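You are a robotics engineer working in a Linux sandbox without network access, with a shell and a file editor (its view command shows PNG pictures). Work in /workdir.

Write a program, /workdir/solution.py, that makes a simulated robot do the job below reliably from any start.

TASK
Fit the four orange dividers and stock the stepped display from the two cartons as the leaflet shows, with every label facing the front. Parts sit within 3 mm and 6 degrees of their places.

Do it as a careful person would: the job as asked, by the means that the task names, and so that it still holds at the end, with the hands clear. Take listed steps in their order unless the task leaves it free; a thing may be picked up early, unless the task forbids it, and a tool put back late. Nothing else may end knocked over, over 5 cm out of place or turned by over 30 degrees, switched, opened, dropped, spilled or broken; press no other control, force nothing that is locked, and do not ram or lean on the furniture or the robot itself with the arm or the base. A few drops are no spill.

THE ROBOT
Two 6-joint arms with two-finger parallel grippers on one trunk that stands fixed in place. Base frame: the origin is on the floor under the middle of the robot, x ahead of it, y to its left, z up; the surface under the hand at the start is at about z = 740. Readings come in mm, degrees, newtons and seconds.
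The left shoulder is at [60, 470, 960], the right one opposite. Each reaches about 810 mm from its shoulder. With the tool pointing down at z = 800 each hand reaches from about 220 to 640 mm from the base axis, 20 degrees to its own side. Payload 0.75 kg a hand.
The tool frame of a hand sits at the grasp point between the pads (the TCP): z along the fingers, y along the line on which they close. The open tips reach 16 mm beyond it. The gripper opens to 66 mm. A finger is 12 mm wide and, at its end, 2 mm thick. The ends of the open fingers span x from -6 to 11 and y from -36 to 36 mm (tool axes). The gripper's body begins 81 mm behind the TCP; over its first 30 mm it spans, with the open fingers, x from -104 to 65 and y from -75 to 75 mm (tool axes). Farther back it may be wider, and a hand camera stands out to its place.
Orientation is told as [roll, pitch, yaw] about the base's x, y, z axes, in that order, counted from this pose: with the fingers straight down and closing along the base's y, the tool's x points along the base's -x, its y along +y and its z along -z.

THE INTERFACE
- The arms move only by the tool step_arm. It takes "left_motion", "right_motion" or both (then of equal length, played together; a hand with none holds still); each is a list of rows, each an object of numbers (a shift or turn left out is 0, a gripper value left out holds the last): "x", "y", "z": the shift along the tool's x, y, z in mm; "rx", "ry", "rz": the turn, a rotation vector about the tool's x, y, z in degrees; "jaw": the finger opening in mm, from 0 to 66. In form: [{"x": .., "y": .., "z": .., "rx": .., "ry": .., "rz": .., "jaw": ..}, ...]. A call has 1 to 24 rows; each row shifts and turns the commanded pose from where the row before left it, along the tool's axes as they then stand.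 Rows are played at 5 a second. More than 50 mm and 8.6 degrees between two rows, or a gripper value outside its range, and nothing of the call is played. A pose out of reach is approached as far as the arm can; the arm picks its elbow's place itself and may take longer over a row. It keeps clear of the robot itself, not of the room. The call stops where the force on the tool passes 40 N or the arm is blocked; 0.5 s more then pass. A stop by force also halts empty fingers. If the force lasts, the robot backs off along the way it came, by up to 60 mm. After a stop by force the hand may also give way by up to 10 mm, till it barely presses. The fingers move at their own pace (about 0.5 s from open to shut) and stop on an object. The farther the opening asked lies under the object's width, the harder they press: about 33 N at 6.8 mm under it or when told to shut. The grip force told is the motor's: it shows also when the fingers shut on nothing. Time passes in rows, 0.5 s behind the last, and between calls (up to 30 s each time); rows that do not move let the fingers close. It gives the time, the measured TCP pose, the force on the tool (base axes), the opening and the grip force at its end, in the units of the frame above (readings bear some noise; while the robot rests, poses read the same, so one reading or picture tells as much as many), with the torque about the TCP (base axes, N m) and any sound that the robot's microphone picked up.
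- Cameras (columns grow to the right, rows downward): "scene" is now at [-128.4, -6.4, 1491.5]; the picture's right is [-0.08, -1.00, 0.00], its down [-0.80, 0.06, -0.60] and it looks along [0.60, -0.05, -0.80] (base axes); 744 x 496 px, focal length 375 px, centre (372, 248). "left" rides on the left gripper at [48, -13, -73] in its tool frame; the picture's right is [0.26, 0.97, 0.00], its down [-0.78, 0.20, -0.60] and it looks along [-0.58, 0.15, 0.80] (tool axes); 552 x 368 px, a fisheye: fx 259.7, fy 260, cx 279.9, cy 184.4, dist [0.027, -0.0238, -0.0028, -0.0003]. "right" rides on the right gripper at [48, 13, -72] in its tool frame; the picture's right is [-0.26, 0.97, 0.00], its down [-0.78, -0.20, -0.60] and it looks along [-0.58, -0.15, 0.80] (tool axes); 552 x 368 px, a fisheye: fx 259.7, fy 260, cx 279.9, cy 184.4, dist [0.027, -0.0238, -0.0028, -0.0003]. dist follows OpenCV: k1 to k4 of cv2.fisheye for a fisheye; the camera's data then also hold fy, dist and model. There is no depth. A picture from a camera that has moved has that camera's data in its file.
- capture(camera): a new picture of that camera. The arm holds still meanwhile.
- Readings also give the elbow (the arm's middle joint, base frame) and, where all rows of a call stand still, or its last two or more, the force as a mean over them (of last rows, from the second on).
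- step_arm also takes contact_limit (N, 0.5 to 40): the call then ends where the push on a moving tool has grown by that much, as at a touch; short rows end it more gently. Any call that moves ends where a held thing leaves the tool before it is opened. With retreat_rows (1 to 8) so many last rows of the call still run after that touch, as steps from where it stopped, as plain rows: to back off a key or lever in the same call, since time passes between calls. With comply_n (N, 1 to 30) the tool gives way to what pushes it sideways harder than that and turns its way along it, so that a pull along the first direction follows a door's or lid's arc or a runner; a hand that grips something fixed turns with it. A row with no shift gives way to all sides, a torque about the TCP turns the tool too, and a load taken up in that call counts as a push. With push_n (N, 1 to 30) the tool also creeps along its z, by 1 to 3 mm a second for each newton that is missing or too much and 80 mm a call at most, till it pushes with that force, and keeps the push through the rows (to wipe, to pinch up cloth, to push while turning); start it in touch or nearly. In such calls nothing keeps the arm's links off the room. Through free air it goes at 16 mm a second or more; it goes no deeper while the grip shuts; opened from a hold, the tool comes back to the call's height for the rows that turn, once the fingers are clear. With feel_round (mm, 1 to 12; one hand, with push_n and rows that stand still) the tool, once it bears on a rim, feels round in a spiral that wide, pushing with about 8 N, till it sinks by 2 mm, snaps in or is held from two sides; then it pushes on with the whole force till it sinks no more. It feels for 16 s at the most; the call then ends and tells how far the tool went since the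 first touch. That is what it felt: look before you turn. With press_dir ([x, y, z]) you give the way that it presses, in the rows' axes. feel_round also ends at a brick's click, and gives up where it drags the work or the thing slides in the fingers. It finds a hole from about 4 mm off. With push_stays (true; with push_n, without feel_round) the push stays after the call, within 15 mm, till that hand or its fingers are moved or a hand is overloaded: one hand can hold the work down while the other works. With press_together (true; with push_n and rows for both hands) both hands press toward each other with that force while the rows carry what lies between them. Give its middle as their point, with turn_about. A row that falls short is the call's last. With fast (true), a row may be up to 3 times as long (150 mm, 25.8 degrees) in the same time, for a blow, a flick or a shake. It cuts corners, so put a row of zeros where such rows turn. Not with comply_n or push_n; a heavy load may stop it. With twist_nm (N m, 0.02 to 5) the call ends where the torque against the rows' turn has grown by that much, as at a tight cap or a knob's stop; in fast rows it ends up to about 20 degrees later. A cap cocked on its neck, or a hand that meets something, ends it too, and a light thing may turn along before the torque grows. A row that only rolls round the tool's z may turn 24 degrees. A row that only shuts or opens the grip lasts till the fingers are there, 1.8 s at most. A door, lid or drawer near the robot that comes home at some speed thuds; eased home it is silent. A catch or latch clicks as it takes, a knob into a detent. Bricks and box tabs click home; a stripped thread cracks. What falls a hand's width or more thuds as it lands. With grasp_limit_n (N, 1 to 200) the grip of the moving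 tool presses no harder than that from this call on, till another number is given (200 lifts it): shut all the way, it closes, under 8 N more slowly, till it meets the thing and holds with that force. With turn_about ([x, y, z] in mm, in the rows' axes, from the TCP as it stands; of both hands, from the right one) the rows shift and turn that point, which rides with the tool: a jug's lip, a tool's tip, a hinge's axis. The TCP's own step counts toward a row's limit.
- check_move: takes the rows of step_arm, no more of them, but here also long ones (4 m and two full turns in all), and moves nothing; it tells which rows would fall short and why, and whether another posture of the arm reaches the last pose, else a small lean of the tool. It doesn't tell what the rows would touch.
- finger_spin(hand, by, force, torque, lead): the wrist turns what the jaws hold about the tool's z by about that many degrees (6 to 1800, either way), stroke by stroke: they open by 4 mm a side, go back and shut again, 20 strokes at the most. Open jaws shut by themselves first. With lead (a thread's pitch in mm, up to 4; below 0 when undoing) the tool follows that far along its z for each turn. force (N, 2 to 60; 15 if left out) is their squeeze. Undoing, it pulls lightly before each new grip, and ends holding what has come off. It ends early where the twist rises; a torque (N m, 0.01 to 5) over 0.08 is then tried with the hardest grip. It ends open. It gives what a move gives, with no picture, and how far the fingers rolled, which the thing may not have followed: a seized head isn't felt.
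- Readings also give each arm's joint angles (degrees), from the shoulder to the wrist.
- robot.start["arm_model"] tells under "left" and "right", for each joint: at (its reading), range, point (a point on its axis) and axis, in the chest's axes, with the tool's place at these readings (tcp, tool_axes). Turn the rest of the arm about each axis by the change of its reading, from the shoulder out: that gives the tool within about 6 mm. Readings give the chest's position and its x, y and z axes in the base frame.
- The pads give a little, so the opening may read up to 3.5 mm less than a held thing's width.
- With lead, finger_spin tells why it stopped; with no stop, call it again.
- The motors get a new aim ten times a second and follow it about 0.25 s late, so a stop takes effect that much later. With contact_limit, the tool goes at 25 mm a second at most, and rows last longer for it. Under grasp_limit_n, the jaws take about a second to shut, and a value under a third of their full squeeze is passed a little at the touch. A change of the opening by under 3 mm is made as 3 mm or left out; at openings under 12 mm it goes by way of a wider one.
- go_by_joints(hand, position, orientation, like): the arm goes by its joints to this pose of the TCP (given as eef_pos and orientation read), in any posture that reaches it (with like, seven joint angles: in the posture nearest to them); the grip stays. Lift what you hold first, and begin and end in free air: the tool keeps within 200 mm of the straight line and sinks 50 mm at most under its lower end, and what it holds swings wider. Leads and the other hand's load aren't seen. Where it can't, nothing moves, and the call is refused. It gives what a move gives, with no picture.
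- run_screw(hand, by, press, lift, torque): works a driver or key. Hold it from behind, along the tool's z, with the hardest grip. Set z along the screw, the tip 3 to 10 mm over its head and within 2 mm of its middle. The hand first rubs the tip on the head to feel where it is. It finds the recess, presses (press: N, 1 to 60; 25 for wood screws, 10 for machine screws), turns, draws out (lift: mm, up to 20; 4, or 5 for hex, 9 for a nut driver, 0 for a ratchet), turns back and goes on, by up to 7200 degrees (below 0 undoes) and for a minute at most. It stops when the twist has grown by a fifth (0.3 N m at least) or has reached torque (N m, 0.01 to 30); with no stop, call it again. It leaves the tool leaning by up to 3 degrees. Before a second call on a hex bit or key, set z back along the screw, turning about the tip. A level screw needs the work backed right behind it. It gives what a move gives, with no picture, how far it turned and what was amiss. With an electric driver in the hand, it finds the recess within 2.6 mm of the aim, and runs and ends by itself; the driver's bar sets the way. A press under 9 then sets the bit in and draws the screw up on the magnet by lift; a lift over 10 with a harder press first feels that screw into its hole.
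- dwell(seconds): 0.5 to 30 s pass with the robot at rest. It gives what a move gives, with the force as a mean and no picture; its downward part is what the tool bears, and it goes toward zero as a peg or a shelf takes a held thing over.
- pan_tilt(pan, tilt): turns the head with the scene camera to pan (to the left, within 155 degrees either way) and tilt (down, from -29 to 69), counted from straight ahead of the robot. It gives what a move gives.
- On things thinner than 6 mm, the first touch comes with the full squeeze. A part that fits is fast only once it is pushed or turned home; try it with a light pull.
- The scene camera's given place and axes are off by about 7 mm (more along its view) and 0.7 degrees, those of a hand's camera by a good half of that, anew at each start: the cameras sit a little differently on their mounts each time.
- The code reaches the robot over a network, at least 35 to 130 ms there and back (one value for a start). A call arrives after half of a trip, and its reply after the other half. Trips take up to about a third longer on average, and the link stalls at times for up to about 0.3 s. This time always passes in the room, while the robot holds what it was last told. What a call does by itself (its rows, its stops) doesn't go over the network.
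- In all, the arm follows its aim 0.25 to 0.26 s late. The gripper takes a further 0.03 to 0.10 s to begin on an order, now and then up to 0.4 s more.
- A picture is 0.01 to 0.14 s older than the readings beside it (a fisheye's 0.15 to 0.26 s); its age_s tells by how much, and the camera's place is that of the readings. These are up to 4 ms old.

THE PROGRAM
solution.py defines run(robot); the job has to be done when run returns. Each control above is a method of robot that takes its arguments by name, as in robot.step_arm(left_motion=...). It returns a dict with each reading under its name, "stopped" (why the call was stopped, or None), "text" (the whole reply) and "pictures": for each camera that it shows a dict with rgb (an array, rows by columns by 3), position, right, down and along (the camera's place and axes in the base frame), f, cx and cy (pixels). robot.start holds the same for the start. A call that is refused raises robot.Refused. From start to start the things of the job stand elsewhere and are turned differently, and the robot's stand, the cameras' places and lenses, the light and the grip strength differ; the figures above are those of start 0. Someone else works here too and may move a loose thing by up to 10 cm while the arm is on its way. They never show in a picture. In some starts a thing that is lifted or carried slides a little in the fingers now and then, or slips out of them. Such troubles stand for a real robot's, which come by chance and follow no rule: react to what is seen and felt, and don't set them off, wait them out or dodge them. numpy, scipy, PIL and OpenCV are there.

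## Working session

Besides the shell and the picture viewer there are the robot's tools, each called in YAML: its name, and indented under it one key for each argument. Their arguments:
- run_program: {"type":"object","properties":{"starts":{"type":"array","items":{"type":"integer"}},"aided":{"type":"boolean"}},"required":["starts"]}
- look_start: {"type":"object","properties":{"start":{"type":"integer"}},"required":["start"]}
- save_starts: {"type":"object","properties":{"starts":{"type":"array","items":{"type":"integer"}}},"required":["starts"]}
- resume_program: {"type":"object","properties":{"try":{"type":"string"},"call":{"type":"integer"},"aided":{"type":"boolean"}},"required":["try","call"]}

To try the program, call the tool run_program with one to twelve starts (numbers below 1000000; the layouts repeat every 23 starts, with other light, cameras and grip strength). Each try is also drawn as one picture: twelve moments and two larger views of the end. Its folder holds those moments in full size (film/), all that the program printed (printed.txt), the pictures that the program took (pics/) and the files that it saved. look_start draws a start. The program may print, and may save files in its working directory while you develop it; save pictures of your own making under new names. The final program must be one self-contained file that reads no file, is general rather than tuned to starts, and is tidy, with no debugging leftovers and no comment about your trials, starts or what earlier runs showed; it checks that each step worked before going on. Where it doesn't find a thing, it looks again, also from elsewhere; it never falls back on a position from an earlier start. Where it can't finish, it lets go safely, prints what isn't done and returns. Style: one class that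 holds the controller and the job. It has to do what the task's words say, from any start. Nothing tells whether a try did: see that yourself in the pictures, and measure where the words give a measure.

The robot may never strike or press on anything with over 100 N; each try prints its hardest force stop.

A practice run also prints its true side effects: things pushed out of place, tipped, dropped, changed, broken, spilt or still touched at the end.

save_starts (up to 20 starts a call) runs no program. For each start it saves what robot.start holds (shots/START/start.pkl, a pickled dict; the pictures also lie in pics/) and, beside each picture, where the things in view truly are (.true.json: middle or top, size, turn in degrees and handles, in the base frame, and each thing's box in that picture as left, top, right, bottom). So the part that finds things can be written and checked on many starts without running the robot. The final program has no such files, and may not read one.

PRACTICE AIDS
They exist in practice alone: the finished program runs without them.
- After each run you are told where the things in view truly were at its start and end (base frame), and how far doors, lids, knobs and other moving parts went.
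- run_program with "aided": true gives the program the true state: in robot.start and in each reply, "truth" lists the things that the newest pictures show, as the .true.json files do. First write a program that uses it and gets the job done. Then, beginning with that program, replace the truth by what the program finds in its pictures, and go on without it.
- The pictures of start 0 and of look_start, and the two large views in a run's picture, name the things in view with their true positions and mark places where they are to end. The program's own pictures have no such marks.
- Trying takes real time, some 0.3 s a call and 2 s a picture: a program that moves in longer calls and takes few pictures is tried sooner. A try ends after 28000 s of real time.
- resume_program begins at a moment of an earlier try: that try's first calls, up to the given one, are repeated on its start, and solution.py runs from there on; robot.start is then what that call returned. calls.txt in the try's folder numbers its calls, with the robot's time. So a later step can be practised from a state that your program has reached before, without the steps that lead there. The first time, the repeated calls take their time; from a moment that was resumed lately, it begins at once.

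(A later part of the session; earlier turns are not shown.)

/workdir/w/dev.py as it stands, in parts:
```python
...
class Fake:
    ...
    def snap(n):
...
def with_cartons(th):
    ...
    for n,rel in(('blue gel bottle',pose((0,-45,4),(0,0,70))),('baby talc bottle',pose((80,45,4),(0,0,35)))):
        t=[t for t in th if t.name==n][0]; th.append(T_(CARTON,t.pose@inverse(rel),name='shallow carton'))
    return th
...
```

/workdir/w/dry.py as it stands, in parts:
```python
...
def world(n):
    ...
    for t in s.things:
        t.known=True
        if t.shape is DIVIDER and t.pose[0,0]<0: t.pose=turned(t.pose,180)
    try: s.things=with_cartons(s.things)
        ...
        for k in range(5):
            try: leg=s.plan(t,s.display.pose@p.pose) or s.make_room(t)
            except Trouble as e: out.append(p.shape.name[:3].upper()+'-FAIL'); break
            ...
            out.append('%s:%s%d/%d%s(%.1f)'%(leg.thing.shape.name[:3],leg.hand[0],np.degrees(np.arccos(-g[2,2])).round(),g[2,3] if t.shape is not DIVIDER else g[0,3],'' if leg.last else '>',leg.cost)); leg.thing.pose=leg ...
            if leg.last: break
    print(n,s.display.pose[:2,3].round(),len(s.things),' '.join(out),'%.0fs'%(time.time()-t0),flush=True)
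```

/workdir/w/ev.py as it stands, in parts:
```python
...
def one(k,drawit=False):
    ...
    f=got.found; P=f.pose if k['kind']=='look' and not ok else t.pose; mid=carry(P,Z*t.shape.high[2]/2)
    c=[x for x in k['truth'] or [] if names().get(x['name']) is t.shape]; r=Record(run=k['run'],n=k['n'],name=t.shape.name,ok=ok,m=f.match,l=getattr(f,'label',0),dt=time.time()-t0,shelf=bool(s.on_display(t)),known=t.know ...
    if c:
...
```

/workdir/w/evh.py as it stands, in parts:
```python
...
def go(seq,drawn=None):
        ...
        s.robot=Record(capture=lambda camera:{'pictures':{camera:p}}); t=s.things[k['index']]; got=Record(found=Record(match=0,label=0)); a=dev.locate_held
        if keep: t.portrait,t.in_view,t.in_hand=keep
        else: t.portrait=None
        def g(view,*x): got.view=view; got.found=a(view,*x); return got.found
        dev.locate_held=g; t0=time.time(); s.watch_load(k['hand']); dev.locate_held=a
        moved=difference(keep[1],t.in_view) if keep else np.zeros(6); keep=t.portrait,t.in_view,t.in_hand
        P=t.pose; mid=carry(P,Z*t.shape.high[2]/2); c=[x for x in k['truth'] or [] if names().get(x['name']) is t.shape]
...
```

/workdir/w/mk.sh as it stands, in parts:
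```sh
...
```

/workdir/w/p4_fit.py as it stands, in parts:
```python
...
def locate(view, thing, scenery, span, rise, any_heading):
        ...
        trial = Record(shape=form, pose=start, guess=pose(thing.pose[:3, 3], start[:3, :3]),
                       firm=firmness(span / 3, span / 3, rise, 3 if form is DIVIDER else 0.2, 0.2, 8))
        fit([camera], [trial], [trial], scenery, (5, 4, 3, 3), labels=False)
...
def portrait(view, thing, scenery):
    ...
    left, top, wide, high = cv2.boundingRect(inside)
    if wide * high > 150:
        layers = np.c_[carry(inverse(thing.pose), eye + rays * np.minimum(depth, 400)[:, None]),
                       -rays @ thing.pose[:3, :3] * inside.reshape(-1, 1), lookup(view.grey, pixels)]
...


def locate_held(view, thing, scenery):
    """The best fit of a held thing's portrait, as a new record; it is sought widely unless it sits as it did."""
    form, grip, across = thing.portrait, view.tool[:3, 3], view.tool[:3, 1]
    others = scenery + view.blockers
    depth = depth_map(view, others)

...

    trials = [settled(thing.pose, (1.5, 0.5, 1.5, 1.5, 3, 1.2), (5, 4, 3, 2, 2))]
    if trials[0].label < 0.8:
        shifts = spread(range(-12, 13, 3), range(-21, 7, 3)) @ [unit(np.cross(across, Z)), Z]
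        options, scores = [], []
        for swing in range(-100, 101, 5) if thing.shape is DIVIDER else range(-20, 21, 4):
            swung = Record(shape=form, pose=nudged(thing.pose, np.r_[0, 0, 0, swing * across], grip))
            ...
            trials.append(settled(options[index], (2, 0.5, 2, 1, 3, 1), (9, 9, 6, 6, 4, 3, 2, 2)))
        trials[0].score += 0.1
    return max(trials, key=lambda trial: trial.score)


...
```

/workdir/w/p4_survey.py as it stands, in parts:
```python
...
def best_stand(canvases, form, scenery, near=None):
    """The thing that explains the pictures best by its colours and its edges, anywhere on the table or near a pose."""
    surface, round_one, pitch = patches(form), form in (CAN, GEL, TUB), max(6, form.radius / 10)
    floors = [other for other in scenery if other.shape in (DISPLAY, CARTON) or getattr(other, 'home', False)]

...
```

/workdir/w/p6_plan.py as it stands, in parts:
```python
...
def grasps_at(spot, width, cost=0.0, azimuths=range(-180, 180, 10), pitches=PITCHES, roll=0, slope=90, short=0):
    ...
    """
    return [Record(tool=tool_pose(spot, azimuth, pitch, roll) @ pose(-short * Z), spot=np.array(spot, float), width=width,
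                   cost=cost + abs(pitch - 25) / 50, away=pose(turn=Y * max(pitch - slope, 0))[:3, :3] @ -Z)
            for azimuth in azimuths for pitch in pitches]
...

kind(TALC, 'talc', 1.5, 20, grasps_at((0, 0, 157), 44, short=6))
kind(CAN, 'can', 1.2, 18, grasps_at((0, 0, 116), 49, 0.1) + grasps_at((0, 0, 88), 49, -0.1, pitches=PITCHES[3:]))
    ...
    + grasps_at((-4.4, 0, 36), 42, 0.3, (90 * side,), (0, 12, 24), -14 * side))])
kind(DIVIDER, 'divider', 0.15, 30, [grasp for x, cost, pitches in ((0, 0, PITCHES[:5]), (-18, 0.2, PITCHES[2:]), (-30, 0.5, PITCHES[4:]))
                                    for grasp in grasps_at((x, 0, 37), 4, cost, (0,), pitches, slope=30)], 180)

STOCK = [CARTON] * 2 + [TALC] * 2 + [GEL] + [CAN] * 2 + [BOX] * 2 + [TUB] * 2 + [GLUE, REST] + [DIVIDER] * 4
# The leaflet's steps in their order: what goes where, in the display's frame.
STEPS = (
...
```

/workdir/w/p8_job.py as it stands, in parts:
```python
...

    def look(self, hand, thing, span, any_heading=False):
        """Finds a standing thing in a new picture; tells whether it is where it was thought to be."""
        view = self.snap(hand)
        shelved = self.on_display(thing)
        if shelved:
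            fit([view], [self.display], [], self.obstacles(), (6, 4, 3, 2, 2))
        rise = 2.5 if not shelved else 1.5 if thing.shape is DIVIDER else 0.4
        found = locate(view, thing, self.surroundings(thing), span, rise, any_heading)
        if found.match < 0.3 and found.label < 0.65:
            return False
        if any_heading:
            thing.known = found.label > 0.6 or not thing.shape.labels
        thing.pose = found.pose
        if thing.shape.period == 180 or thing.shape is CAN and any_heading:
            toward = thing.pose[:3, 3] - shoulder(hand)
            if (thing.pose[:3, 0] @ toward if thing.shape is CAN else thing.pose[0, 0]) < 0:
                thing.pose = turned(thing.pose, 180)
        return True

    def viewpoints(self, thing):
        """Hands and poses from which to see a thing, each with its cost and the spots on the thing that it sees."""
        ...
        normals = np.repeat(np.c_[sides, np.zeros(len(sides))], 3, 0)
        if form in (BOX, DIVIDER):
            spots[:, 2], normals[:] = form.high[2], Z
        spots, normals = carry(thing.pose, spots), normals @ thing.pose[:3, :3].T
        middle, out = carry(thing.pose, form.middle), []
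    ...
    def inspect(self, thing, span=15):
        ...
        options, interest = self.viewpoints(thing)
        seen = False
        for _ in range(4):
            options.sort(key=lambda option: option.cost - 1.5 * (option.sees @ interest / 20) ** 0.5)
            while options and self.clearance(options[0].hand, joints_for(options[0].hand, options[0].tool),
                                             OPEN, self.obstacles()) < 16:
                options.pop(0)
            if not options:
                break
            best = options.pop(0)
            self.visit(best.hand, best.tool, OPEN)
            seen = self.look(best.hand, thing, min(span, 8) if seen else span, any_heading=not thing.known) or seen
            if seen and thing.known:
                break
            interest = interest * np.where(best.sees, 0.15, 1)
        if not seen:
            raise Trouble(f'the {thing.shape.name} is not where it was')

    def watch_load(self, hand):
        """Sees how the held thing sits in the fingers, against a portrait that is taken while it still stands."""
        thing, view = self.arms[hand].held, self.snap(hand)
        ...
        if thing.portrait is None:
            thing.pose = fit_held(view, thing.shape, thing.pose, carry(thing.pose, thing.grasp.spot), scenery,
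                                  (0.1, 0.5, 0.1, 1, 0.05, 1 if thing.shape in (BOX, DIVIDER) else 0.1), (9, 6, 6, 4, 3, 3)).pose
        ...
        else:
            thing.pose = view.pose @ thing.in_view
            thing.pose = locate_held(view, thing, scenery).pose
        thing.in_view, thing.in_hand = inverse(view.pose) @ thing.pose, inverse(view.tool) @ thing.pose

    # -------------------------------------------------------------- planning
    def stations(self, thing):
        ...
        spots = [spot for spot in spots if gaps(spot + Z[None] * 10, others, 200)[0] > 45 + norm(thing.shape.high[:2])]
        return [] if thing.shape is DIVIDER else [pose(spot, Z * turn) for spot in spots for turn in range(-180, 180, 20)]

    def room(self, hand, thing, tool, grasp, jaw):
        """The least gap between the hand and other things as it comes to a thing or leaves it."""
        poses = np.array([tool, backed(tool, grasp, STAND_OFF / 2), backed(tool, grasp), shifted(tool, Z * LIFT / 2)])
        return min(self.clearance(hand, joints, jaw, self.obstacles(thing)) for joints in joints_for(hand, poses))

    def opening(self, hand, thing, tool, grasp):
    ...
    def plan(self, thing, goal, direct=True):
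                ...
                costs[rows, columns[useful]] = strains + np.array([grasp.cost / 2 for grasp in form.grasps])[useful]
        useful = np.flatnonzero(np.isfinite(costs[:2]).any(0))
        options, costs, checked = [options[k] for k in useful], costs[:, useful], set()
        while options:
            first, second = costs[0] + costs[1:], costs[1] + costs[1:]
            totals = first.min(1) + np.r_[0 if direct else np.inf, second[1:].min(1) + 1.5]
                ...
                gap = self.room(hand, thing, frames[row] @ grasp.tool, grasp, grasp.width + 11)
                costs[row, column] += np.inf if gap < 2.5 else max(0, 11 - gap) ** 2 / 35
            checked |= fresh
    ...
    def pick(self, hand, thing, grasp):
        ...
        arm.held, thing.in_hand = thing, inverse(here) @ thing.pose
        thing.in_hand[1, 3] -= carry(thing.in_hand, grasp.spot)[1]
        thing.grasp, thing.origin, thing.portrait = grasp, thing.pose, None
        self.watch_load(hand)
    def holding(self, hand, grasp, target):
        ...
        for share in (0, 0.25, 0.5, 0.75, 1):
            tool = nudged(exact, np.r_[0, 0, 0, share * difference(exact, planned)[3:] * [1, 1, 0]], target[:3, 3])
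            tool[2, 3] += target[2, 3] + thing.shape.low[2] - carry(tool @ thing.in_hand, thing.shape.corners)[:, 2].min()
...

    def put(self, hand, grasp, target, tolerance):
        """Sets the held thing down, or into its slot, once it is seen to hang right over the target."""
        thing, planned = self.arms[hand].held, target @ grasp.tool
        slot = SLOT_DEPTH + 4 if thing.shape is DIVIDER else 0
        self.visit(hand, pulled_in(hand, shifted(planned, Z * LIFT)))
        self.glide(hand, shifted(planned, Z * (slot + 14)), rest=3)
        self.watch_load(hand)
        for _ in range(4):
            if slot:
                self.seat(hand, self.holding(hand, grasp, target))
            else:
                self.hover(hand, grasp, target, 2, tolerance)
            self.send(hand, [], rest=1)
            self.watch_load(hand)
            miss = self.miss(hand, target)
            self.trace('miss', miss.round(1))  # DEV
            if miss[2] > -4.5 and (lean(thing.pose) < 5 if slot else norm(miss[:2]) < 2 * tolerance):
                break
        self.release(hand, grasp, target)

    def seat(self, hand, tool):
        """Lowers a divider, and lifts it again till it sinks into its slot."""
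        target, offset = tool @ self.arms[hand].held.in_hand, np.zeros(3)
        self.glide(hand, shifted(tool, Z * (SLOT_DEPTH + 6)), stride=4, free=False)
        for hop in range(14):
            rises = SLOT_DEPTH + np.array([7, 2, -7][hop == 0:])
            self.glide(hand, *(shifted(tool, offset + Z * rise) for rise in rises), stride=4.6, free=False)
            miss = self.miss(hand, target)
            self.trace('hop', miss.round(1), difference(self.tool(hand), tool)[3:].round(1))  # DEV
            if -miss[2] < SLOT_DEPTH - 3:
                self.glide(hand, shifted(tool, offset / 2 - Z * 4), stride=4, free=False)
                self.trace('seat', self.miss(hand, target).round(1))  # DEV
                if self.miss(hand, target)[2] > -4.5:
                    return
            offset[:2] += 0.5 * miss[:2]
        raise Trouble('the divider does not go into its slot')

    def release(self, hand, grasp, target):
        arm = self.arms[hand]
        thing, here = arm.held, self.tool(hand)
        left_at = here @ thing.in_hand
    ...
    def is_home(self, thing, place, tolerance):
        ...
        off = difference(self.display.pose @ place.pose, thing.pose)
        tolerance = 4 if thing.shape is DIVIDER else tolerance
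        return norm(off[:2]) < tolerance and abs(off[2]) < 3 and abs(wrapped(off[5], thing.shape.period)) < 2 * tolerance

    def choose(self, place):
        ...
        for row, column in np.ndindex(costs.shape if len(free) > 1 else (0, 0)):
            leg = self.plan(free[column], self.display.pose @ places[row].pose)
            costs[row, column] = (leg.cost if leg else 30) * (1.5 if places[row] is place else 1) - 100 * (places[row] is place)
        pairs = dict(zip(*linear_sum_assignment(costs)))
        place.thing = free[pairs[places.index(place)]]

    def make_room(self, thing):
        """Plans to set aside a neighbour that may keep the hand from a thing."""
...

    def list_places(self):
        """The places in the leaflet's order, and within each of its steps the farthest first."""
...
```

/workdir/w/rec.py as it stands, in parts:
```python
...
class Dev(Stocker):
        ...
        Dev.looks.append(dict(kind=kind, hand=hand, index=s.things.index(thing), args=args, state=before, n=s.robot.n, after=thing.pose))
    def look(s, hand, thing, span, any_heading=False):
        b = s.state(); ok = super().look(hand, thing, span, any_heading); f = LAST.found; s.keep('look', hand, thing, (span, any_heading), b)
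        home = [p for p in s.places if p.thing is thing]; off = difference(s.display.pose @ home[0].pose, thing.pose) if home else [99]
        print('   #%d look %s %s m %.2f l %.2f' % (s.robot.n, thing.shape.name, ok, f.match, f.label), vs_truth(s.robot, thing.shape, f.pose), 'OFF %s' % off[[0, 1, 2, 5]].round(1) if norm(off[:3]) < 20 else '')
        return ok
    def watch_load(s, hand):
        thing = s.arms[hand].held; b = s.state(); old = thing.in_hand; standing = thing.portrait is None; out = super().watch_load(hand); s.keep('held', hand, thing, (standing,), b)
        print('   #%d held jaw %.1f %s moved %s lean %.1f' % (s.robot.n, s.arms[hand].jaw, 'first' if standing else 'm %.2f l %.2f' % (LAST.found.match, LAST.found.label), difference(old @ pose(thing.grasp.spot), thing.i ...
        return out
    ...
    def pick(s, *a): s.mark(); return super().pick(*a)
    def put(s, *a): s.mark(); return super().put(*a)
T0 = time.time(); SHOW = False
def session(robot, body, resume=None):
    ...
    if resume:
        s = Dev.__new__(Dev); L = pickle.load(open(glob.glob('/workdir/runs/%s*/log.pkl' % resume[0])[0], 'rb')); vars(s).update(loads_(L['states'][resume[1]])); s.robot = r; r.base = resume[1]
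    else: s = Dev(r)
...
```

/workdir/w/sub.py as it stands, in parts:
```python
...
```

```bash
cd /workdir/w; export OMP_NUM_THREADS=1 OPENBLAS_NUM_THREADS=1
cat > t.py <<'E'
from sub import *
f='p4_fit.py'
sub(f,"firm=firmness(span / 3, span / 3, rise, 3 if form is DIVIDER else 0.2, 0.2, 8))","firm=firmness(span / 3, span / 3, rise, *((3, 1.5) if form is DIVIDER else (0.2, 0.2)), 8))")
sub(f,"    if wide * high > 150:\n","    if inside.sum() > 900:\n")
sub(f,"    form, grip, across = thing.portrait, view.tool[:3, 3], view.tool[:3, 1]\n","    form, grip, across = thing.portrait, carry(view.tool, thing.grasp.contact), view.tool[:3, 1]\n")
sub(f,"    trials = [settled(thing.pose, (1.5, 0.5, 1.5, 1.5, 3, 1.2), (5, 4, 3, 2, 2))]","    thin = thing.shape is DIVIDER\n    trials = [settled(thing.pose, (0.5, 0.4, 0.7, 1, 0.5, 1) if thin else (1.5, 0.5, 1.5, 1.5, 2.5, 1.2), (5, 4, 3, 2, 2))]")
sub(f,"range(-100, 101, 5) if thing.shape is DIVIDER else range(-20, 21, 4):","range(-40, 101, 5) if thin else range(-20, 21, 4):")
sub(f,"shifts = spread(range(-12, 13, 3), range(-21, 7, 3)) @","shifts = spread(range(-6, 7, 3), range(-18, 4, 3)) @")
sub(f,"        trials[0].score += 0.1\n","        trials[0].score += 0.15 if thin else 0.07\n")
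f='p6_plan.py'
sub(f,"""spot=np.array(spot, float), width=width,
                   cost""","""contact=short * Z, width=width,
                   cost""")
cut(f,"kind(DIVIDER,","STOCK =",'''kind(DIVIDER, 'divider', 0.15, 30, [grasp for x, cost, pitches in (
    (0, 0, PITCHES[:7]), (-7, 0.3, (45, 53, 60)), (-14, 0.6, (53, 60)), (-21, 1, (53, 60)), (-27, 2, (56, 62)))
    for grasp in grasps_at((x, 0, 32), 4, cost, (0,), pitches, slope=30, short=14)], 180)

''')
f='p8_job.py'
cut(f,"    def look(","    def viewpoints(",'''    def look(self, hand, thing, span, any_heading=False):
        """Finds a standing thing in a new picture; gives the fit, or None if it is not where it was thought to be."""
        view = self.snap(hand)
        shelved = self.on_display(thing)
        if shelved:
            fit([view], [self.display], [], self.obstacles(), (6, 4, 3, 2, 2))
        rise = 0.4 if shelved and thing.shape is not DIVIDER else 2.5
        found = locate(view, thing, self.surroundings(thing), span, rise, any_heading)
        if found.match < 0.38 and found.label < 0.65:
            return None
        if any_heading:
            thing.known = found.label > 0.6 or not thing.shape.labels
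        thing.pose = found.pose
        if thing.shape.period == 180 or thing.shape is CAN and any_heading:
            toward = thing.pose[:3, 3] - shoulder(hand)
            if (thing.pose[:3, 0] @ toward if thing.shape is CAN else thing.pose[0, 0]) < 0:
                thing.pose = turned(thing.pose, 180)
        return found

''')
sub(f,"""        if form in (BOX, DIVIDER):
            spots[:, 2], normals[:] = form.high[2], Z
""","""        if form is BOX:
            spots[::3, 2], normals[::3] = form.high[2], Z
        elif form is DIVIDER:
            spots[:, 2], normals = spots[:, 2] + 20, np.sign(normals.round(3)) * Y
""")
cut(f,"        seen = False\n        for _ in range(4):","    def watch_load(",'''        seen = False
        for turn in range(5):
            options.sort(key=lambda option: option.cost - 1.5 * (option.sees @ interest / 20) ** 0.5)
            while options and self.clearance(options[0].hand, joints_for(options[0].hand, options[0].tool),
                                             OPEN, self.obstacles()) < 16:
                options.pop(0)
            if not options or turn == 3 and not seen:
                break
            best = options.pop(0)
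            self.visit(best.hand, best.tool, OPEN)
            found = self.look(best.hand, thing, 7 if seen else span + 7 * turn, any_heading=not thing.known)
            seen = seen or bool(found)
            if found and thing.known and (found.label > 0.5 or thing.shape not in ROUND):
                break
            interest = interest * np.where(best.sees, 0.15, 1)
        if not seen:
            raise Trouble(f'the {thing.shape.name} is not where it was')

''')
sub(f,"carry(thing.pose, thing.grasp.spot), scenery,","carry(view.tool, thing.grasp.contact), scenery,")
sub(f,"            thing.pose = view.pose @ thing.in_view\n","            thing.pose = view.pose @ inverse(thing.camera) @ thing.in_hand\n")
sub(f,"        thing.in_view, thing.in_hand = inverse(view.pose) @ thing.pose, inverse(view.tool) @ thing.pose\n","        thing.camera, thing.in_hand = inverse(view.tool) @ view.pose, inverse(view.tool) @ thing.pose\n")
sub(f,"        thing.in_hand[1, 3] -= carry(thing.in_hand, grasp.spot)[1]\n","        thing.in_hand[1, 3] -= carry(thing.in_hand @ grasp.tool, grasp.contact)[1]\n")
sub(f,"        return [] if thing.shape is DIVIDER else [pose(spot, Z * turn) for spot in spots for turn in range(-180, 180, 20)]\n",
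"""        return [] if thing.shape is DIVIDER else [pose(spot, Z * turn) for spot in spots for turn in range(-180, 180, 20)]

    def in_the_way(self, thing, frame):
        \"\"\"The goods and dividers that a thing would overlap at this pose.\"\"\"
        points = carry(frame, np.vstack([thing.shape.edge, thing.shape.edge / 2 + thing.shape.middle / 2]))
        return [other for other in self.obstacles(thing) if other.shape in GOODS and gaps(points, [other]).min() < -3]
""")
sub(f,"        useful = np.flatnonzero(np.isfinite(costs[:2]).any(0))\n","        useful = np.flatnonzero(np.isfinite(costs[:2]).any(0))\n        if direct and self.in_the_way(thing, goal):\n            return None\n")
cut(f,"    def put(","    def release(",'''    def put(self, hand, grasp, target, tolerance):
        """Sets the held thing down, or into its slot, once it is seen to hang right over the target."""
        thing = self.arms[hand].held
        if thing.shape is DIVIDER:
            return self.insert(hand, grasp, target)
        if norm(difference(self.tool(hand) @ thing.in_hand, target)) > 10:
            self.bring(hand, target @ grasp.tool, LIFT)
            self.glide(hand, shifted(self.holding(hand, grasp, target), Z * 14))
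        for turn in range(5):
            self.hover(hand, grasp, target, 2, tolerance)
            self.send(hand, [], rest=1)
            self.watch_load(hand)
            miss = self.miss(hand, target)
            self.trace('miss', miss.round(1))  # DEV
            if miss[2] > -4.5 and norm(miss[:2]) < (2 + turn) * tolerance:
                return self.release(hand, grasp, target)
        raise Trouble(f'the {thing.shape.name} cannot be set down')

    def bring(self, hand, tool, height):
        """Lifts the held thing, carries it to so high over a pose of the tool, and sees how it is held now."""
        self.glide(hand, raised(hand, self.tool(hand), LIFT), rest=0)
        self.visit(hand, pulled_in(hand, shifted(tool, Z * height)))
        self.watch_load(hand)

    def insert(self, hand, grasp, target):
        """Takes a divider to its slot, lowers it and works it to and fro till it sinks in."""
        thing = self.arms[hand].held
        for _ in range(3):
            self.bring(hand, target @ grasp.tool, LIFT + 20)
            swing = difference(inverse(grasp.tool), thing.in_hand)[4]
            if swing < 14:
                break
            self.tip_back(hand, grasp, swing)
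        self.glide(hand, shifted(self.holding(hand, grasp, target), Z * (SLOT_DEPTH + 14)), rest=3)
        self.watch_load(hand)
        tool, offset = self.holding(hand, grasp, target), np.zeros(3)
        self.glide(hand, shifted(tool, Z * (SLOT_DEPTH + 6)), stride=4, free=False)
        for hop in range(14):
            rises = SLOT_DEPTH + np.array([7, 2, -7][hop == 0:])
            self.glide(hand, *(shifted(tool, offset + Z * rise) for rise in rises), stride=4.6, free=False)
            miss = self.miss(hand, target)
            self.trace('hop', miss.round(1), difference(self.tool(hand), tool)[3:].round(1))  # DEV
            if -miss[2] < SLOT_DEPTH - 3 or hop % 3 == 2:
                sways = (0,) if hop < 2 else (0, 7, -4, 0)
                self.glide(hand, *(shifted(tool, offset / 2 + sway * target[:3, 0] - Z * 4) for sway in sways), stride=4, free=False)
                self.trace('seat', self.miss(hand, target).round(1))  # DEV
                if self.miss(hand, target)[2] > -4:
                    return self.release(hand, grasp, target)
            offset[:2] = np.clip(offset + 0.5 * miss, -4, 4)[:2]
        raise Trouble('the divider does not go into its slot')

    def tip_back(self, hand, grasp, swing):
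        """Draws a divider that has swung nose down over the lip of the back tier, which turns it back in the fingers."""
        thing, strokes = self.arms[hand].held, []
        pivot = carry(inverse(thing.in_hand), grasp.contact)
        for y in (-170, -90, -47, -5, 70, 120, 170):
            lip = self.display.pose @ pose((BACK_LIP[0], y, BACK_LIP[1]))
            frames = [lip @ pose(turn=Y * angle) @ pose(-24 * X) for angle in np.linspace(swing, 0, 8)]
            tools = np.array([pose(carry(frame, pivot), (lip @ grasp.tool)[:3, :3]) @ pose(-grasp.contact) for frame in frames])
            gap = min(self.clearance(hand, joints, 4, self.obstacles(thing)) for joints in joints_for(hand, tools))
            if gap > 5 and not self.in_the_way(thing, frames[-1]):
                strokes.append((self.strain(hand, tools).max(), y, tools, frames[-1]))
        if not strokes or not np.isfinite(min(strokes)[0]):
            raise Trouble('the divider has swung round in the fingers')
        tools, level = min(strokes)[2:]
        self.visit(hand, shifted(tools[0], 8 * X + 28 * Z))
        self.glide(hand, shifted(tools[0], 8 * X + 2 * Z), *tools, shifted(tools[-1], -3 * Z), stride=4, free=False)
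        thing.in_hand = inverse(tools[-1]) @ level

''')
sub(f,"""        tolerance = 4 if thing.shape is DIVIDER else tolerance
        return norm(off[:2]) < tolerance and abs(off[2]) < 3 and abs(wrapped(off[5], thing.shape.period)) < 2 * tolerance
""","""        if thing.shape is DIVIDER:
            return norm(off[:2]) < 3.5 and abs(off[2]) < 2.5 and abs(thing.pose[2, 0]) < 0.06 and abs(thing.pose[1, 0]) < 0.1
        return norm(off[:2]) < tolerance and abs(off[2]) < 3 and abs(off[5]) < 2 * tolerance
""")
sub(f,"""            leg = self.plan(free[column], self.display.pose @ places[row].pose)
            costs[row, column] = (leg.cost if leg else 30) * (1.5 if places[row] is place else 1) - 100 * (places[row] is place)
""","""            goal = self.display.pose @ places[row].pose
            leg = self.plan(free[column], goal)
            cost = 0 if norm(free[column].pose[:3, 3] - goal[:3, 3]) < 25 else 5 + (leg.cost if leg else 30)
            costs[row, column] = 1.5 * cost - 200 if places[row] is place else cost
""")
cut(f,"    def make_room(","    def list_places(",'''    def make_room(self, thing, goal):
        """Plans to set aside what takes up a thing's goal, lies on the thing or keeps the hand from it."""
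        near = [other for other in self.obstacles(thing) if other.shape in GOODS and not other.home
                and norm(other.pose[:2, 3] - thing.pose[:2, 3]) < 150]
        near.sort(key=lambda other: other.pose[0, 3] / 2 + norm(other.pose[:2, 3] - thing.pose[:2, 3]) - other.shape.high[2])
        for other in self.in_the_way(thing, goal) + self.in_the_way(thing, shifted(thing.pose, 10 * Z)) + near:
            place = next(place for place in self.places[::-1] if place.shape is other.shape and place.thing in (None, other))
            other.home = False
            if not other.known:
                self.inspect(other)
            if leg := self.plan(other, self.display.pose @ place.pose, direct=False):
                return leg
        raise Trouble(f'the {thing.shape.name} cannot be brought to its place')

    def fill(self, place):
        """Brings a thing to the place, and takes it up again till it is seen to stand there exactly."""
        if place.thing is None:
            self.choose(place)
        thing, correction, misses = place.thing, np.zeros(6), 0
        for _ in range(10):
            if not thing.known:
                self.inspect(thing)
            if self.is_home(thing, place, min(1.3 + 0.2 * misses, 2.3)):
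                thing.home = True
                return
            goal = self.display.pose @ place.pose
            close = thing.shape is not DIVIDER and norm(difference(thing.pose, goal)) < 10
            leg = self.plan(thing, nudged(goal, correction)) or self.make_room(thing, goal)
            self.trace('leg', leg)  # DEV
            self.pick(leg.hand, leg.thing, leg.grasp)
            self.put(leg.hand, leg.grasp, leg.target, 0.7 if leg.last else 6)
            if leg.last:
                self.inspect(thing, 7)
                correction += close * np.clip(difference(thing.pose, goal), -3, 3) * [0.6, 0.6, 0, 0, 0, 0.6]
                misses += 1
        raise Trouble(f'the {place.shape.name} does not stay in its place')

''')
sub('p6_plan.py',"STOCK = [CARTON]","ROUND = (CAN, GEL, TUB)\nGOODS = ROUND + (TALC, GLUE, BOX, DIVIDER)\nSTOCK = [CARTON]")
sub('p4_survey.py',"form in (CAN, GEL, TUB), max","form in ROUND, max")
sub('rec.py',"difference(old @ pose(thing.grasp.spot), thing.in_hand @ pose(thing.grasp.spot))","difference(old @ thing.grasp.tool @ pose(thing.grasp.contact), thing.in_hand @ thing.grasp.tool @ pose(thing.grasp.contact))")
sub('rec.py',"thing.shape.name, ok, f.match","thing.shape.name, bool(ok), f.match")
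sub('evh.py',"""        if keep: t.portrait,t.in_view,t.in_hand=keep
""","""        if not hasattr(t.grasp,'contact'): t.grasp.contact=14*Z if t.shape is DIVIDER else carry(inverse(t.grasp.tool),t.grasp.spot)
        if keep: t.portrait,t.camera,t.in_hand=keep
""")
sub('evh.py',"moved=difference(keep[1],t.in_view) if keep else np.zeros(6); keep=t.portrait,t.in_view,t.in_hand","moved=difference(keep[2],t.in_hand) if keep else np.zeros(6); keep=t.portrait,t.camera,t.in_hand")
sub('ev.py',"ok=ok,m=","ok=bool(ok),m=")
sub('dry.py',"s.make_room(t)","s.make_room(t,s.display.pose@p.pose)")
sub('dry.py',"        t.known=True\n","        t.known=True; t.home=False\n")
sub('dry.py',"            if leg.last: break\n","            if leg.last: t.home=True; break\n")
sub('dev.py',"th.append(T_(CARTON,t.pose@inverse(rel),name='shallow carton'))","th.append(T_(CARTON,t.pose@inverse(rel),name='shallow carton',home=False))")
E
python3 t.py; grep -n "spot" p8_job.py | head -20; time python3 evh.py divider 12; python3 dry.py "(0,4,9,12,16,20)"
```

```text
5:        spot = carry(inverse(self.display.pose), thing.pose[:3, 3])
6:        return np.all((DISPLAY.low < spot)[:2] & (spot < DISPLAY.high)[:2])
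34:        """Hands and poses from which to see a thing, each with its cost and the spots on the thing that it sees."""
37:        spots = np.array([(*side * form.high[:2], form.high[2] * share) for side in sides for share in (0.2, 0.35, 0.5)])
40:            spots[::3, 2], normals[::3] = form.high[2], Z
42:            spots[:, 2], normals = spots[:, 2] + 20, np.sign(normals.round(3)) * Y
43:        spots, normals = carry(thing.pose, spots), normals @ thing.pose[:3, :3].T
52:                    facing = (normals * unit(eye - spots)).sum(1) > 0.35
53:                    clear = cast(eye, unit(spots - eye), scenery)[0] > norm(spots - eye) - 8
97:        spots = [(x, y, TABLE) for x in (280, 340, 400) for y in range(-300, 301, 75)]
99:        spots = [spot for spot in spots if gaps(spot + Z[None] * 10, others, 200)[0] > 45 + norm(thing.shape.high[:2])]
100:        return [] if thing.shape is DIVIDER else [pose(spot, Z * turn) for spot in spots for turn in range(-180, 180, 20)]
348:        steps = [[Record(shape=form, pose=pose(spot), thing=None, troubles=0) for form, *spot in step] for step in STEPS]
divider    n  34 bad 10 mean [0.5 0.  1.1 0.2] sd [0.72 0.41 0.93 0.29] m10/50 [0.48 0.61] l10/50 [0. 0.] t 0.9
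      (16,155) m0.41 l0.00 [2.1 0.2 1.8 0.5] lean 0.6/1 moved [-0.2  1.   0.1 -0.1 -0.1  0.5]
      (16,187) m0.55 l0.00 [ 2.  -0.3  0.9 -0.3] lean 0.6/0 moved [-0.   0.3  0.  -0.3  0.   0.3]
      (16,239) m0.56 l0.40 [-2.6  0.1  0.4  0.6] lean 0.8/2 moved [-1.8 -0.1  0.9  0.6  1.2  0.5]
      (22,87) m0.59 l0.00 [ 2.1 -0.   1.4 -0.1] lean 0.6/0 moved [ 0.3 -0.7  0.1 -0.   0.1 -0. ]
      (7,86) m0.36 l0.00 [-21.5  -3.3  -9.6   6.2] lean 58.0/87 moved [ 12.1  -1.1 -29.3   0.5  59.4  -0.1]
      (7,175) m0.51 l0.00 [-0.5 -0.8  1.5  0.6] lean 1.2/180 moved [-0.  -0.9 -0.5  0.3  0.1  0.5]
      (7,180) m0.53 l0.00 [-0.4 -0.3  2.3  0.6] lean 2.1/179 moved [-0.   0.9  0.3 -0.3 -0.1  0.5]
      (7,226) m0.41 l0.00 [4.6 0.3 1.5 0. ] lean 0.4/1 moved [ 0.1 -0.4  0.2 -0.2 -0.1  0.1]
      (7,286) m0.44 l0.00 [ 3.4  0.4  1.8 -0.3] lean 0.4/0 moved [-0.2 -0.5  0.4  0.2 -0.1 -0.2]
      (7,291) m0.61 l0.00 [3.2 0.4 1.9 0.1] lean 1.2/1 moved [ 0.2  0.4 -0.2 -0.6 -0.1  0.3]
0 [513.   2.] 17 div:l53/-32(2.9) div:r35/-8(0.7) div:l35/-8(0.6) div:r24/-5(0.3) can:r24/116>(3.2) can:r53/116(1.5) tal:l45/161(0.7) can:r45/116(0.9) tal:l35/161(0.3) gel:r35/78(0.5) too:l14/36(2.3) too:l14/36(2.9) tub:r35/84(0.5) tub:r24/85(0.2) glu:r24/96(0.2) 6s
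4 [514. -48.] 17 DIV-FAIL div:r24/-5(0.4) div:r45/-9(1.0) div:r24/-5(0.3) tal:l53/160(1.1) can:r24/116>(2.5) can:r45/88(0.8) tal:l53/160(1.4) can:r35/88(0.4) gel:r24/133(0.4) too:l18/36(2.7) too:l18/36(2.7) tub:r24/85(0.2) tub:r24/85(0.2) glu:r24/96(0.2) 7s
9 [513.   1.] 17 div:l60/-26(2.9) div:r35/-8(0.6) div:l35/-8(0.7) div:r24/-5(0.2) can:r24/116>(3.2) can:r53/116(1.5) tal:l45/161(0.9) can:r35/88(0.7) too:l14/36>(3.5) TAL-FAIL gel:r35/78(0.5) too:l28/36(1.4) too:l24/28(1.3) tub:r35/84(0.5) tub:r24/85(0.2) glu:r24/96(0.2) 7s
12 [511. -50.] 17 div:r56/-38(4.5) div:r24/-5(0.3) div:r45/-9(1.0) div:r24/-5(0.3) tal:l53/160(1.1) can:r24/116>(2.5) can:r45/88(0.7) tal:l45/161(0.6) can:r35/88(0.3) gel:r24/133(0.3) too:l18/36(2.7) too:l12/28>(2.9) too:l28/36(0.5) tub:r24/85(0.2) tub:r24/85(0.2) glu:r24/96(0.2) 6s
16 [514. 100.] 17 div:r60/-33(4.0) div:l35/-8(0.6) div:r35/-8(1.1) div:l24/-5(0.2) can:r24/116>(3.1) can:l53/116(1.4) gel:r45/78(0.9) can:r24/116>(2.3) can:l35/88(0.6) tal:l35/161(0.4) tal:l35/161(0.5) too:l14/36(1.9) too:l18/36(2.7) tub:r35/84(0.5) glu:r24/96(0.2) tub:r24/85>(1.8) tub:l24/85(0.1) 5s
20 [523. -93.] 17 div:r53/-18(3.2) div:r24/-5(0.5) div:r24/-5(1.1) div:r12/-2(0.4) tal:l24/162>(3.0) tal:r60/160(1.4) tal:l45/161(0.8) can:r24/116>(2.3) can:r35/88(0.6) can:r35/116(0.7) gel:r24/133(0.4) too:l12/28>(4.1) too:l28/36(2.0) too:l12/28>(3.5) too:l28/36(1.1) tub:r24/85(0.2) tub:r24/85(0.2) glu:r24/96(0.2) 6s
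real	0m23.133s
user	0m39.591s
sys	0m0.761s
```

```bash
cd /workdir/w; export OMP_NUM_THREADS=1 OPENBLAS_NUM_THREADS=1
cat > t.py <<'E'
from sub import *
f='p6_plan.py'
cut(f,"kind(DIVIDER,","ROUND =",'''kind(DIVIDER, 'divider', 0.15, 30, [grasp for x, cost, azimuths, pitches in (
    (0, 0, (0,), PITCHES[:7]), (-7, 0.3, (0,), (45, 53, 60)), (-14, 0.6, (0,), (53, 60)), (-21, 1, (0,), (53, 60)),
    (-27, 2, (0,), (56, 62)), (-27, 4, (-1.5, 1.5), (56, 62)), (-30, 8, (-2.5, 2.5), (56, 62)))
    for grasp in grasps_at((x, 0, 32), 4, cost, azimuths, pitches, slope=30, short=14)], 180)

''')
f='p8_job.py'
sub(f,"difference(exact, planned)[3:] * [1, 1, 0]]","difference(exact, planned)[3:]]")
sub(f,"""        self.visit(hand, shifted(tools[0], 8 * X + 28 * Z))
        self.glide(hand, shifted(tools[0], 8 * X + 2 * Z), *tools,""","""        self.visit(hand, pulled_in(hand, shifted(tools[0], 25 * X + 30 * Z)))
        self.glide(hand, shifted(tools[0], 25 * X + 2 * Z), *tools,""")
E
python3 t.py
cat > t.py <<'E'
from dry import *
for n in (9,4,22,15,7):
    s=world(n)
    for t in s.things:
        if t.shape is TALC:
            S=s.strain('left',t.pose@TALC.tools)@(1,.25,.25); ok=np.flatnonzero(np.isfinite(S)); R=[(s.room('left',t,t.pose@TALC.grasps[k].tool,TALC.grasps[k],55),k) for k in ok]; R.sort(reverse=True)
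            print(n,t.pose[:3,3],round(heading(t.pose)),len(ok),[(round(float(r),1),round(heading(t.pose@TALC.grasps[k].tool@pose(turn=Y*180))),round(180-lean(TALC.grasps[k].tool)),round(S[k],1).item()) for r,k in R[:6]])
E
python3 t.py;  python3 evh.py draw "[(7,86),(7,106),(7,123)]" 184
```

```text
9 [784. 430. 744.] 33 29 [(40.0, -17, 72, 1.6), (40.0, -27, 72, 0.7), (40.0, -27, 66, 0.5), (40.0, -27, 60, 0.4), (40.0, -27, 53, 0.3), (40.0, -37, 72, 0.4)]
9 [780. 335. 744.] -52 26 [(0.4, -32, 66, 0.6), (0.0, -32, 72, 0.8), (-0.2, -32, 53, 0.3), (-0.5, -32, 60, 0.4), (-0.7, -22, 45, 0.6), (-1.1, -22, 60, 1.0)]
4 [753. 388. 744.] 48 46 [(40.0, -12, 53, 1.0), (40.0, -22, 72, 1.6), (40.0, -22, 66, 1.2), (40.0, -22, 60, 0.9), (40.0, -22, 53, 0.5), (40.0, -22, 45, 0.2)]
4 [775. 296. 744.] -37 25 [(6.7, -17, 45, 0.6), (5.8, -17, 53, 0.5), (4.4, -7, 45, 0.7), (3.2, -7, 53, 0.5), (2.8, 3, 53, 0.4), (2.4, 13, 53, 0.7)]
22 [767. 436. 744.] 30 39 [(40.0, -30, 72, 0.6), (40.0, -30, 66, 0.4), (40.0, -30, 60, 0.3), (40.0, -30, 53, 0.2), (40.0, -40, 72, 0.4), (40.0, -40, 66, 0.3)]
22 [758. 342. 744.] -55 38 [(7.0, -35, 45, 0.2), (6.3, -35, 66, 0.5), (6.3, -35, 72, 0.7), (6.3, -35, 60, 0.4), (6.3, -35, 53, 0.2), (5.8, -25, 66, 1.2)]
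15 [761. 427. 744.] 26 43 [(40.0, -24, 72, 1.0), (40.0, -34, 72, 0.5), (40.0, -34, 66, 0.3), (40.0, -34, 60, 0.2), (40.0, -34, 53, 0.2), (40.0, -34, 45, 0.3)]
15 [747. 333. 744.] -59 44 [(15.6, -29, 35, 0.8), (14.0, -29, 72, 1.3), (13.9, -29, 66, 0.9), (13.6, -29, 60, 0.7), (13.4, -29, 53, 0.4), (13.3, -29, 45, 0.2)]
7 [749. 438. 744.] 42 49 [(40.0, -18, 72, 1.7), (40.0, -18, 66, 1.2), (40.0, -18, 60, 1.0), (40.0, -18, 53, 0.6), (40.0, -18, 45, 0.2), (40.0, -28, 72, 0.7)]
7 [762. 344. 744.] -43 36 [(8.0, -33, 45, 0.3), (7.8, -23, 45, 0.2), (6.9, -13, 53, 0.8), (6.8, -13, 45, 0.2), (6.3, -3, 45, 0.2), (6.3, -3, 53, 0.7)]
```

View /workdir/w/a.png

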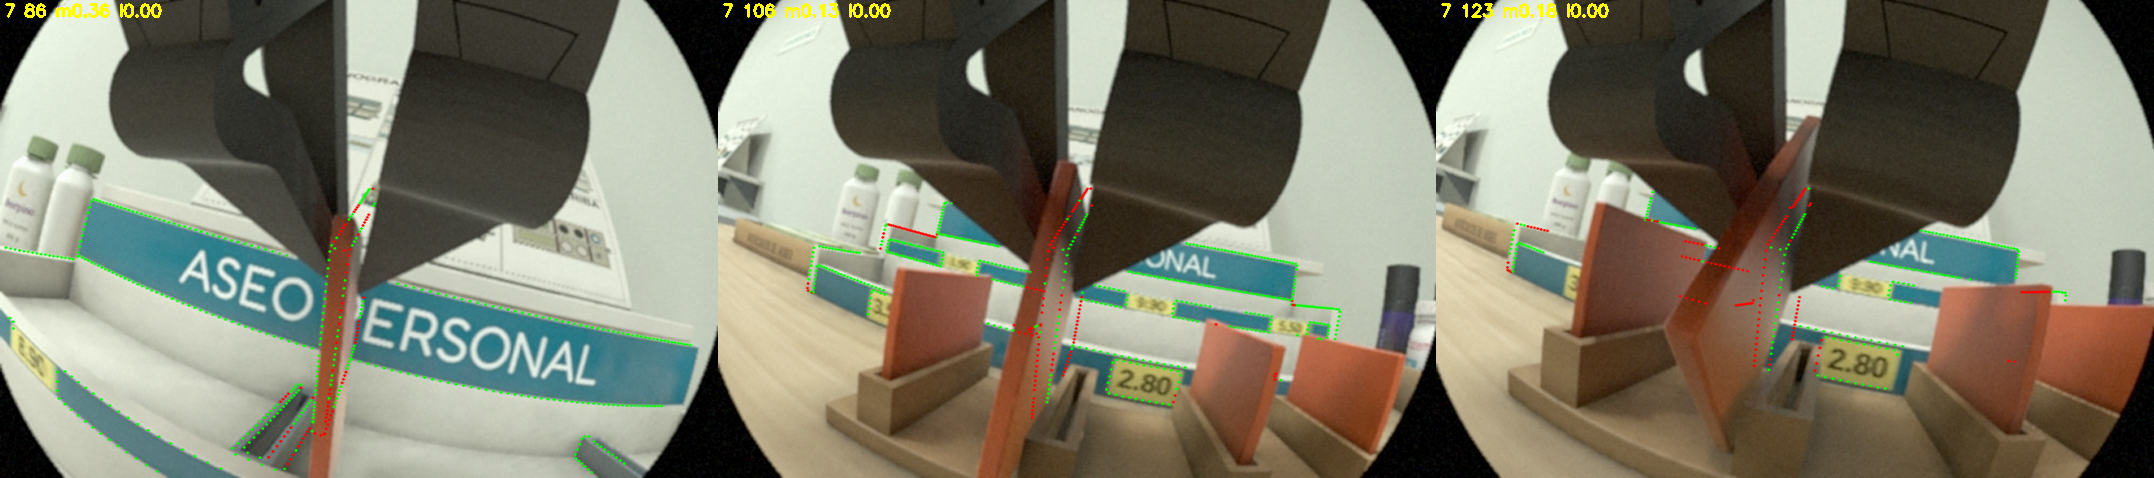

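```bash
cd /workdir/w; export OMP_NUM_THREADS=1 OPENBLAS_NUM_THREADS=1
cat > t.py <<'E'
from sub import *
sub('p6_plan.py',"grasps_at((0, 0, 157), 44, short=6))","grasps_at((0, 0, 157), 44, short=6) + grasps_at((0, 0, 161), 44, 0.5, pitches=PITCHES[6:], short=6))")
sub('p8_job.py',"costs[row, column] += np.inf if gap < 2.5 else max(0, 11 - gap) ** 2 / 35","costs[row, column] += np.inf if gap < 0.5 else max(0, 11 - gap) ** 2 / 35 + 3 * max(0, 3 - gap)")
E
python3 t.py
cat > neg.py <<'E'
from ev import *
def neg(k):
    s=Stocker.__new__(Stocker); vars(s).update(loads_(k['state'])); p=dict(k['pic']); p['rgb']=cv2.imdecode(p['rgb'],1)
    s.robot=Record(capture=lambda camera:{'pictures':{camera:p}}); t=s.things[k['index']]; got=Record(); a=dev.locate; out=[]
    def g(view,*x): got.found=a(view,*x); return got.found
    dev.locate=g; P=t.pose; rng=np.random.default_rng(k['n']); known=t.known
    for d in (0,rng.uniform(20,70)):
        an=rng.uniform(0,6.3); t.pose=shifted(P,d*np.array([np.cos(an),np.sin(an),0])); t.known=known; s.look(k['hand'],t,*k['args']); f=got.found
        if d==0: good=f.pose
        out.append((t.shape.name,d,norm((f.pose-good)[:2,3]),f.match,f.label,k['run'][9:],k['n']))
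    dev.locate=a; return out
if __name__=='__main__':
    with mp.Pool(2) as P: R=[r for q in P.map(neg,load('look')[::2],2) for r in q]
    for name in sorted({r[0] for r in R}):
        G=sorted([r[3:5] for r in R if r[0]==name and r[1]==0]); B=sorted([r[3:5] for r in R if r[0]==name and r[2]>4],reverse=True)
        print(name,len(G),'good',' '.join('%.2f/%.2f'%g for g in G[:6]),'| bad',len(B),' '.join('%.2f/%.2f'%g for g in B[:6]),'maxl %.2f'%max(b[1] for b in B))
E
time python3 neg.py; python3 dry.py "(4,9)"
```

```text
can 28 good 0.49/0.82 0.51/0.86 0.51/0.82 0.51/0.84 0.51/0.84 0.52/0.81 | bad 28 0.41/0.06 0.33/0.07 0.31/0.00 0.31/0.15 0.29/0.12 0.28/0.00 maxl 0.34
divider 38 good 0.44/0.00 0.47/0.00 0.47/0.00 0.48/0.00 0.49/0.00 0.51/0.00 | bad 38 0.62/0.00 0.55/0.00 0.54/0.00 0.50/0.00 0.48/0.00 0.45/0.00 maxl 0.00
gel 14 good 0.23/0.16 0.25/0.88 0.47/0.12 0.56/0.85 0.56/0.89 0.60/0.85 | bad 14 0.38/0.00 0.29/0.03 0.24/0.02 0.24/0.00 0.23/0.07 0.21/0.01 maxl 0.13
glue 10 good 0.48/0.90 0.49/0.75 0.50/0.91 0.55/0.86 0.55/0.87 0.55/0.85 | bad 9 0.27/0.41 0.26/0.14 0.26/0.26 0.23/0.21 0.23/0.00 0.19/0.16 maxl 0.41
talc 35 good 0.47/0.20 0.50/0.90 0.51/0.81 0.51/0.82 0.51/0.90 0.52/0.85 | bad 35 0.52/0.00 0.41/0.00 0.36/0.00 0.29/0.00 0.25/0.03 0.24/0.00 maxl 0.32
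toothpaste 28 good 0.70/0.96 0.72/0.95 0.72/0.95 0.73/0.95 0.74/0.95 0.75/0.95 | bad 28 0.71/0.48 0.70/0.71 0.63/0.45 0.62/0.77 0.59/0.53 0.57/0.27 maxl 0.77
tub 42 good 0.54/0.76 0.54/0.40 0.58/0.76 0.59/0.79 0.59/0.81 0.60/0.78 | bad 42 0.34/0.00 0.31/0.00 0.31/0.22 0.31/0.00 0.31/0.00 0.30/0.00 maxl 0.39
4 [514. -48.] 17 div:r62/-39(6.4) div:r24/-5(0.4) div:r45/-9(1.1) div:r24/-5(0.4) tal:l53/160(1.1) can:r24/116>(2.5) can:r45/88(0.8) tal:l53/160(1.4) can:r35/88(0.4) gel:r24/133(0.4) too:l18/36(2.7) too:l24/28>(2.8) too:l28/36(0.5) tub:r24/85(0.2) tub:r24/85(0.2) glu:r24/96(0.2) 7s
9 [513.   1.] 17 div:l60/-26(2.9) div:r35/-8(0.6) div:l35/-8(0.7) div:r24/-5(0.2) can:r24/116>(3.2) can:r53/116(1.5) tal:l45/161(0.9) can:r35/88(0.7) tal:l60/164(3.5) gel:r35/78(0.5) too:l14/36(2.4) too:l12/28>(3.0) too:l28/36(0.5) tub:r35/84(0.5) tub:r24/85(0.2) glu:r24/96(0.2) 7s
real	3m48.922s
user	7m24.890s
sys	0m8.202s
```

```bash
cd /workdir/w; export OMP_NUM_THREADS=1 OPENBLAS_NUM_THREADS=1
cat > t.py <<'E'
from sub import *
sub('p8_job.py',"        if found.match < 0.38 and found.label < 0.65:\n","        if found.label < 0.85 if thing.shape is BOX else found.match < 0.43 and found.label < 0.65:\n")
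E
python3 t.py
cat > e9.py <<'E'
def body(r, s):
    if not s.places: s.run()
    else:
        s.work()
        for h in SIDES: s.let_go(h)
        print('open', [p.shape.name for p in s.open_places()])
    r.capture(camera='scene')
def run(robot): session(robot, body, RESUME)
RESUME = None
E
cat > fin.py <<'E'
# fin.py RUNPREFIX : final errors against the true places (aided runs), and troubles
from dev import *
def origin(st):
    return np.array({2:(562.2,-50),3:(512.2,-100),20:(512.2,-100),4:(512.2,-50),12:(512.2,-50),11:(512.2,50),21:(512.2,50),18:(512.2,50),16:(512.2,100)}.get(st%23,(512.2,0)))
def judge(tr,st):
    out=[]; worst=0
    for form,x,y,z in sum(STEPS,[]):
        c=[t for t in tr if names().get(t['name']) is form]; goal=np.r_[origin(st)+(x,y),740+z+form.high[2]/2]
        if not c: out.append(form.name[:3]+' ?'); continue
        t=min(c,key=lambda t:norm(t['centre']-goal)); e=t['centre']-goal; a=wrapped(t['yaw']+90,180 if form in(CAN,DIVIDER) else 360)
        bad=norm(e[:2])>2.6 or abs(e[2])>3.5 or abs(a)>4.5 or t['tilt']>4
        out.append('%s%s %.0f,%.0f/%.0f%s'%('!!'*int(bad),form.name[:3],e[0],e[1],a,' t%d'%t['tilt'] if t['tilt']>1 else '')); worst=max(worst,norm(e[:2]))
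    return ' '.join(out).replace('-0','0')+' | worst %.1f'%worst
if __name__=='__main__':
  for d in sorted(glob.glob('../runs/%s*'%sys.argv[1])):
    st=int(d.split('start')[1]); L=pickle.load(open(d+'/log.pkl','rb')); tr=L['log'][-1][2].get('truth'); s=loads_(L['states'][max(L['states'])])
    print(st,s['display'].pose[:2,3].round(1),judge(tr,st) if tr else '')
E
./mk.sh rec.py e9.py
```

```text
1823 ../solution.py
```

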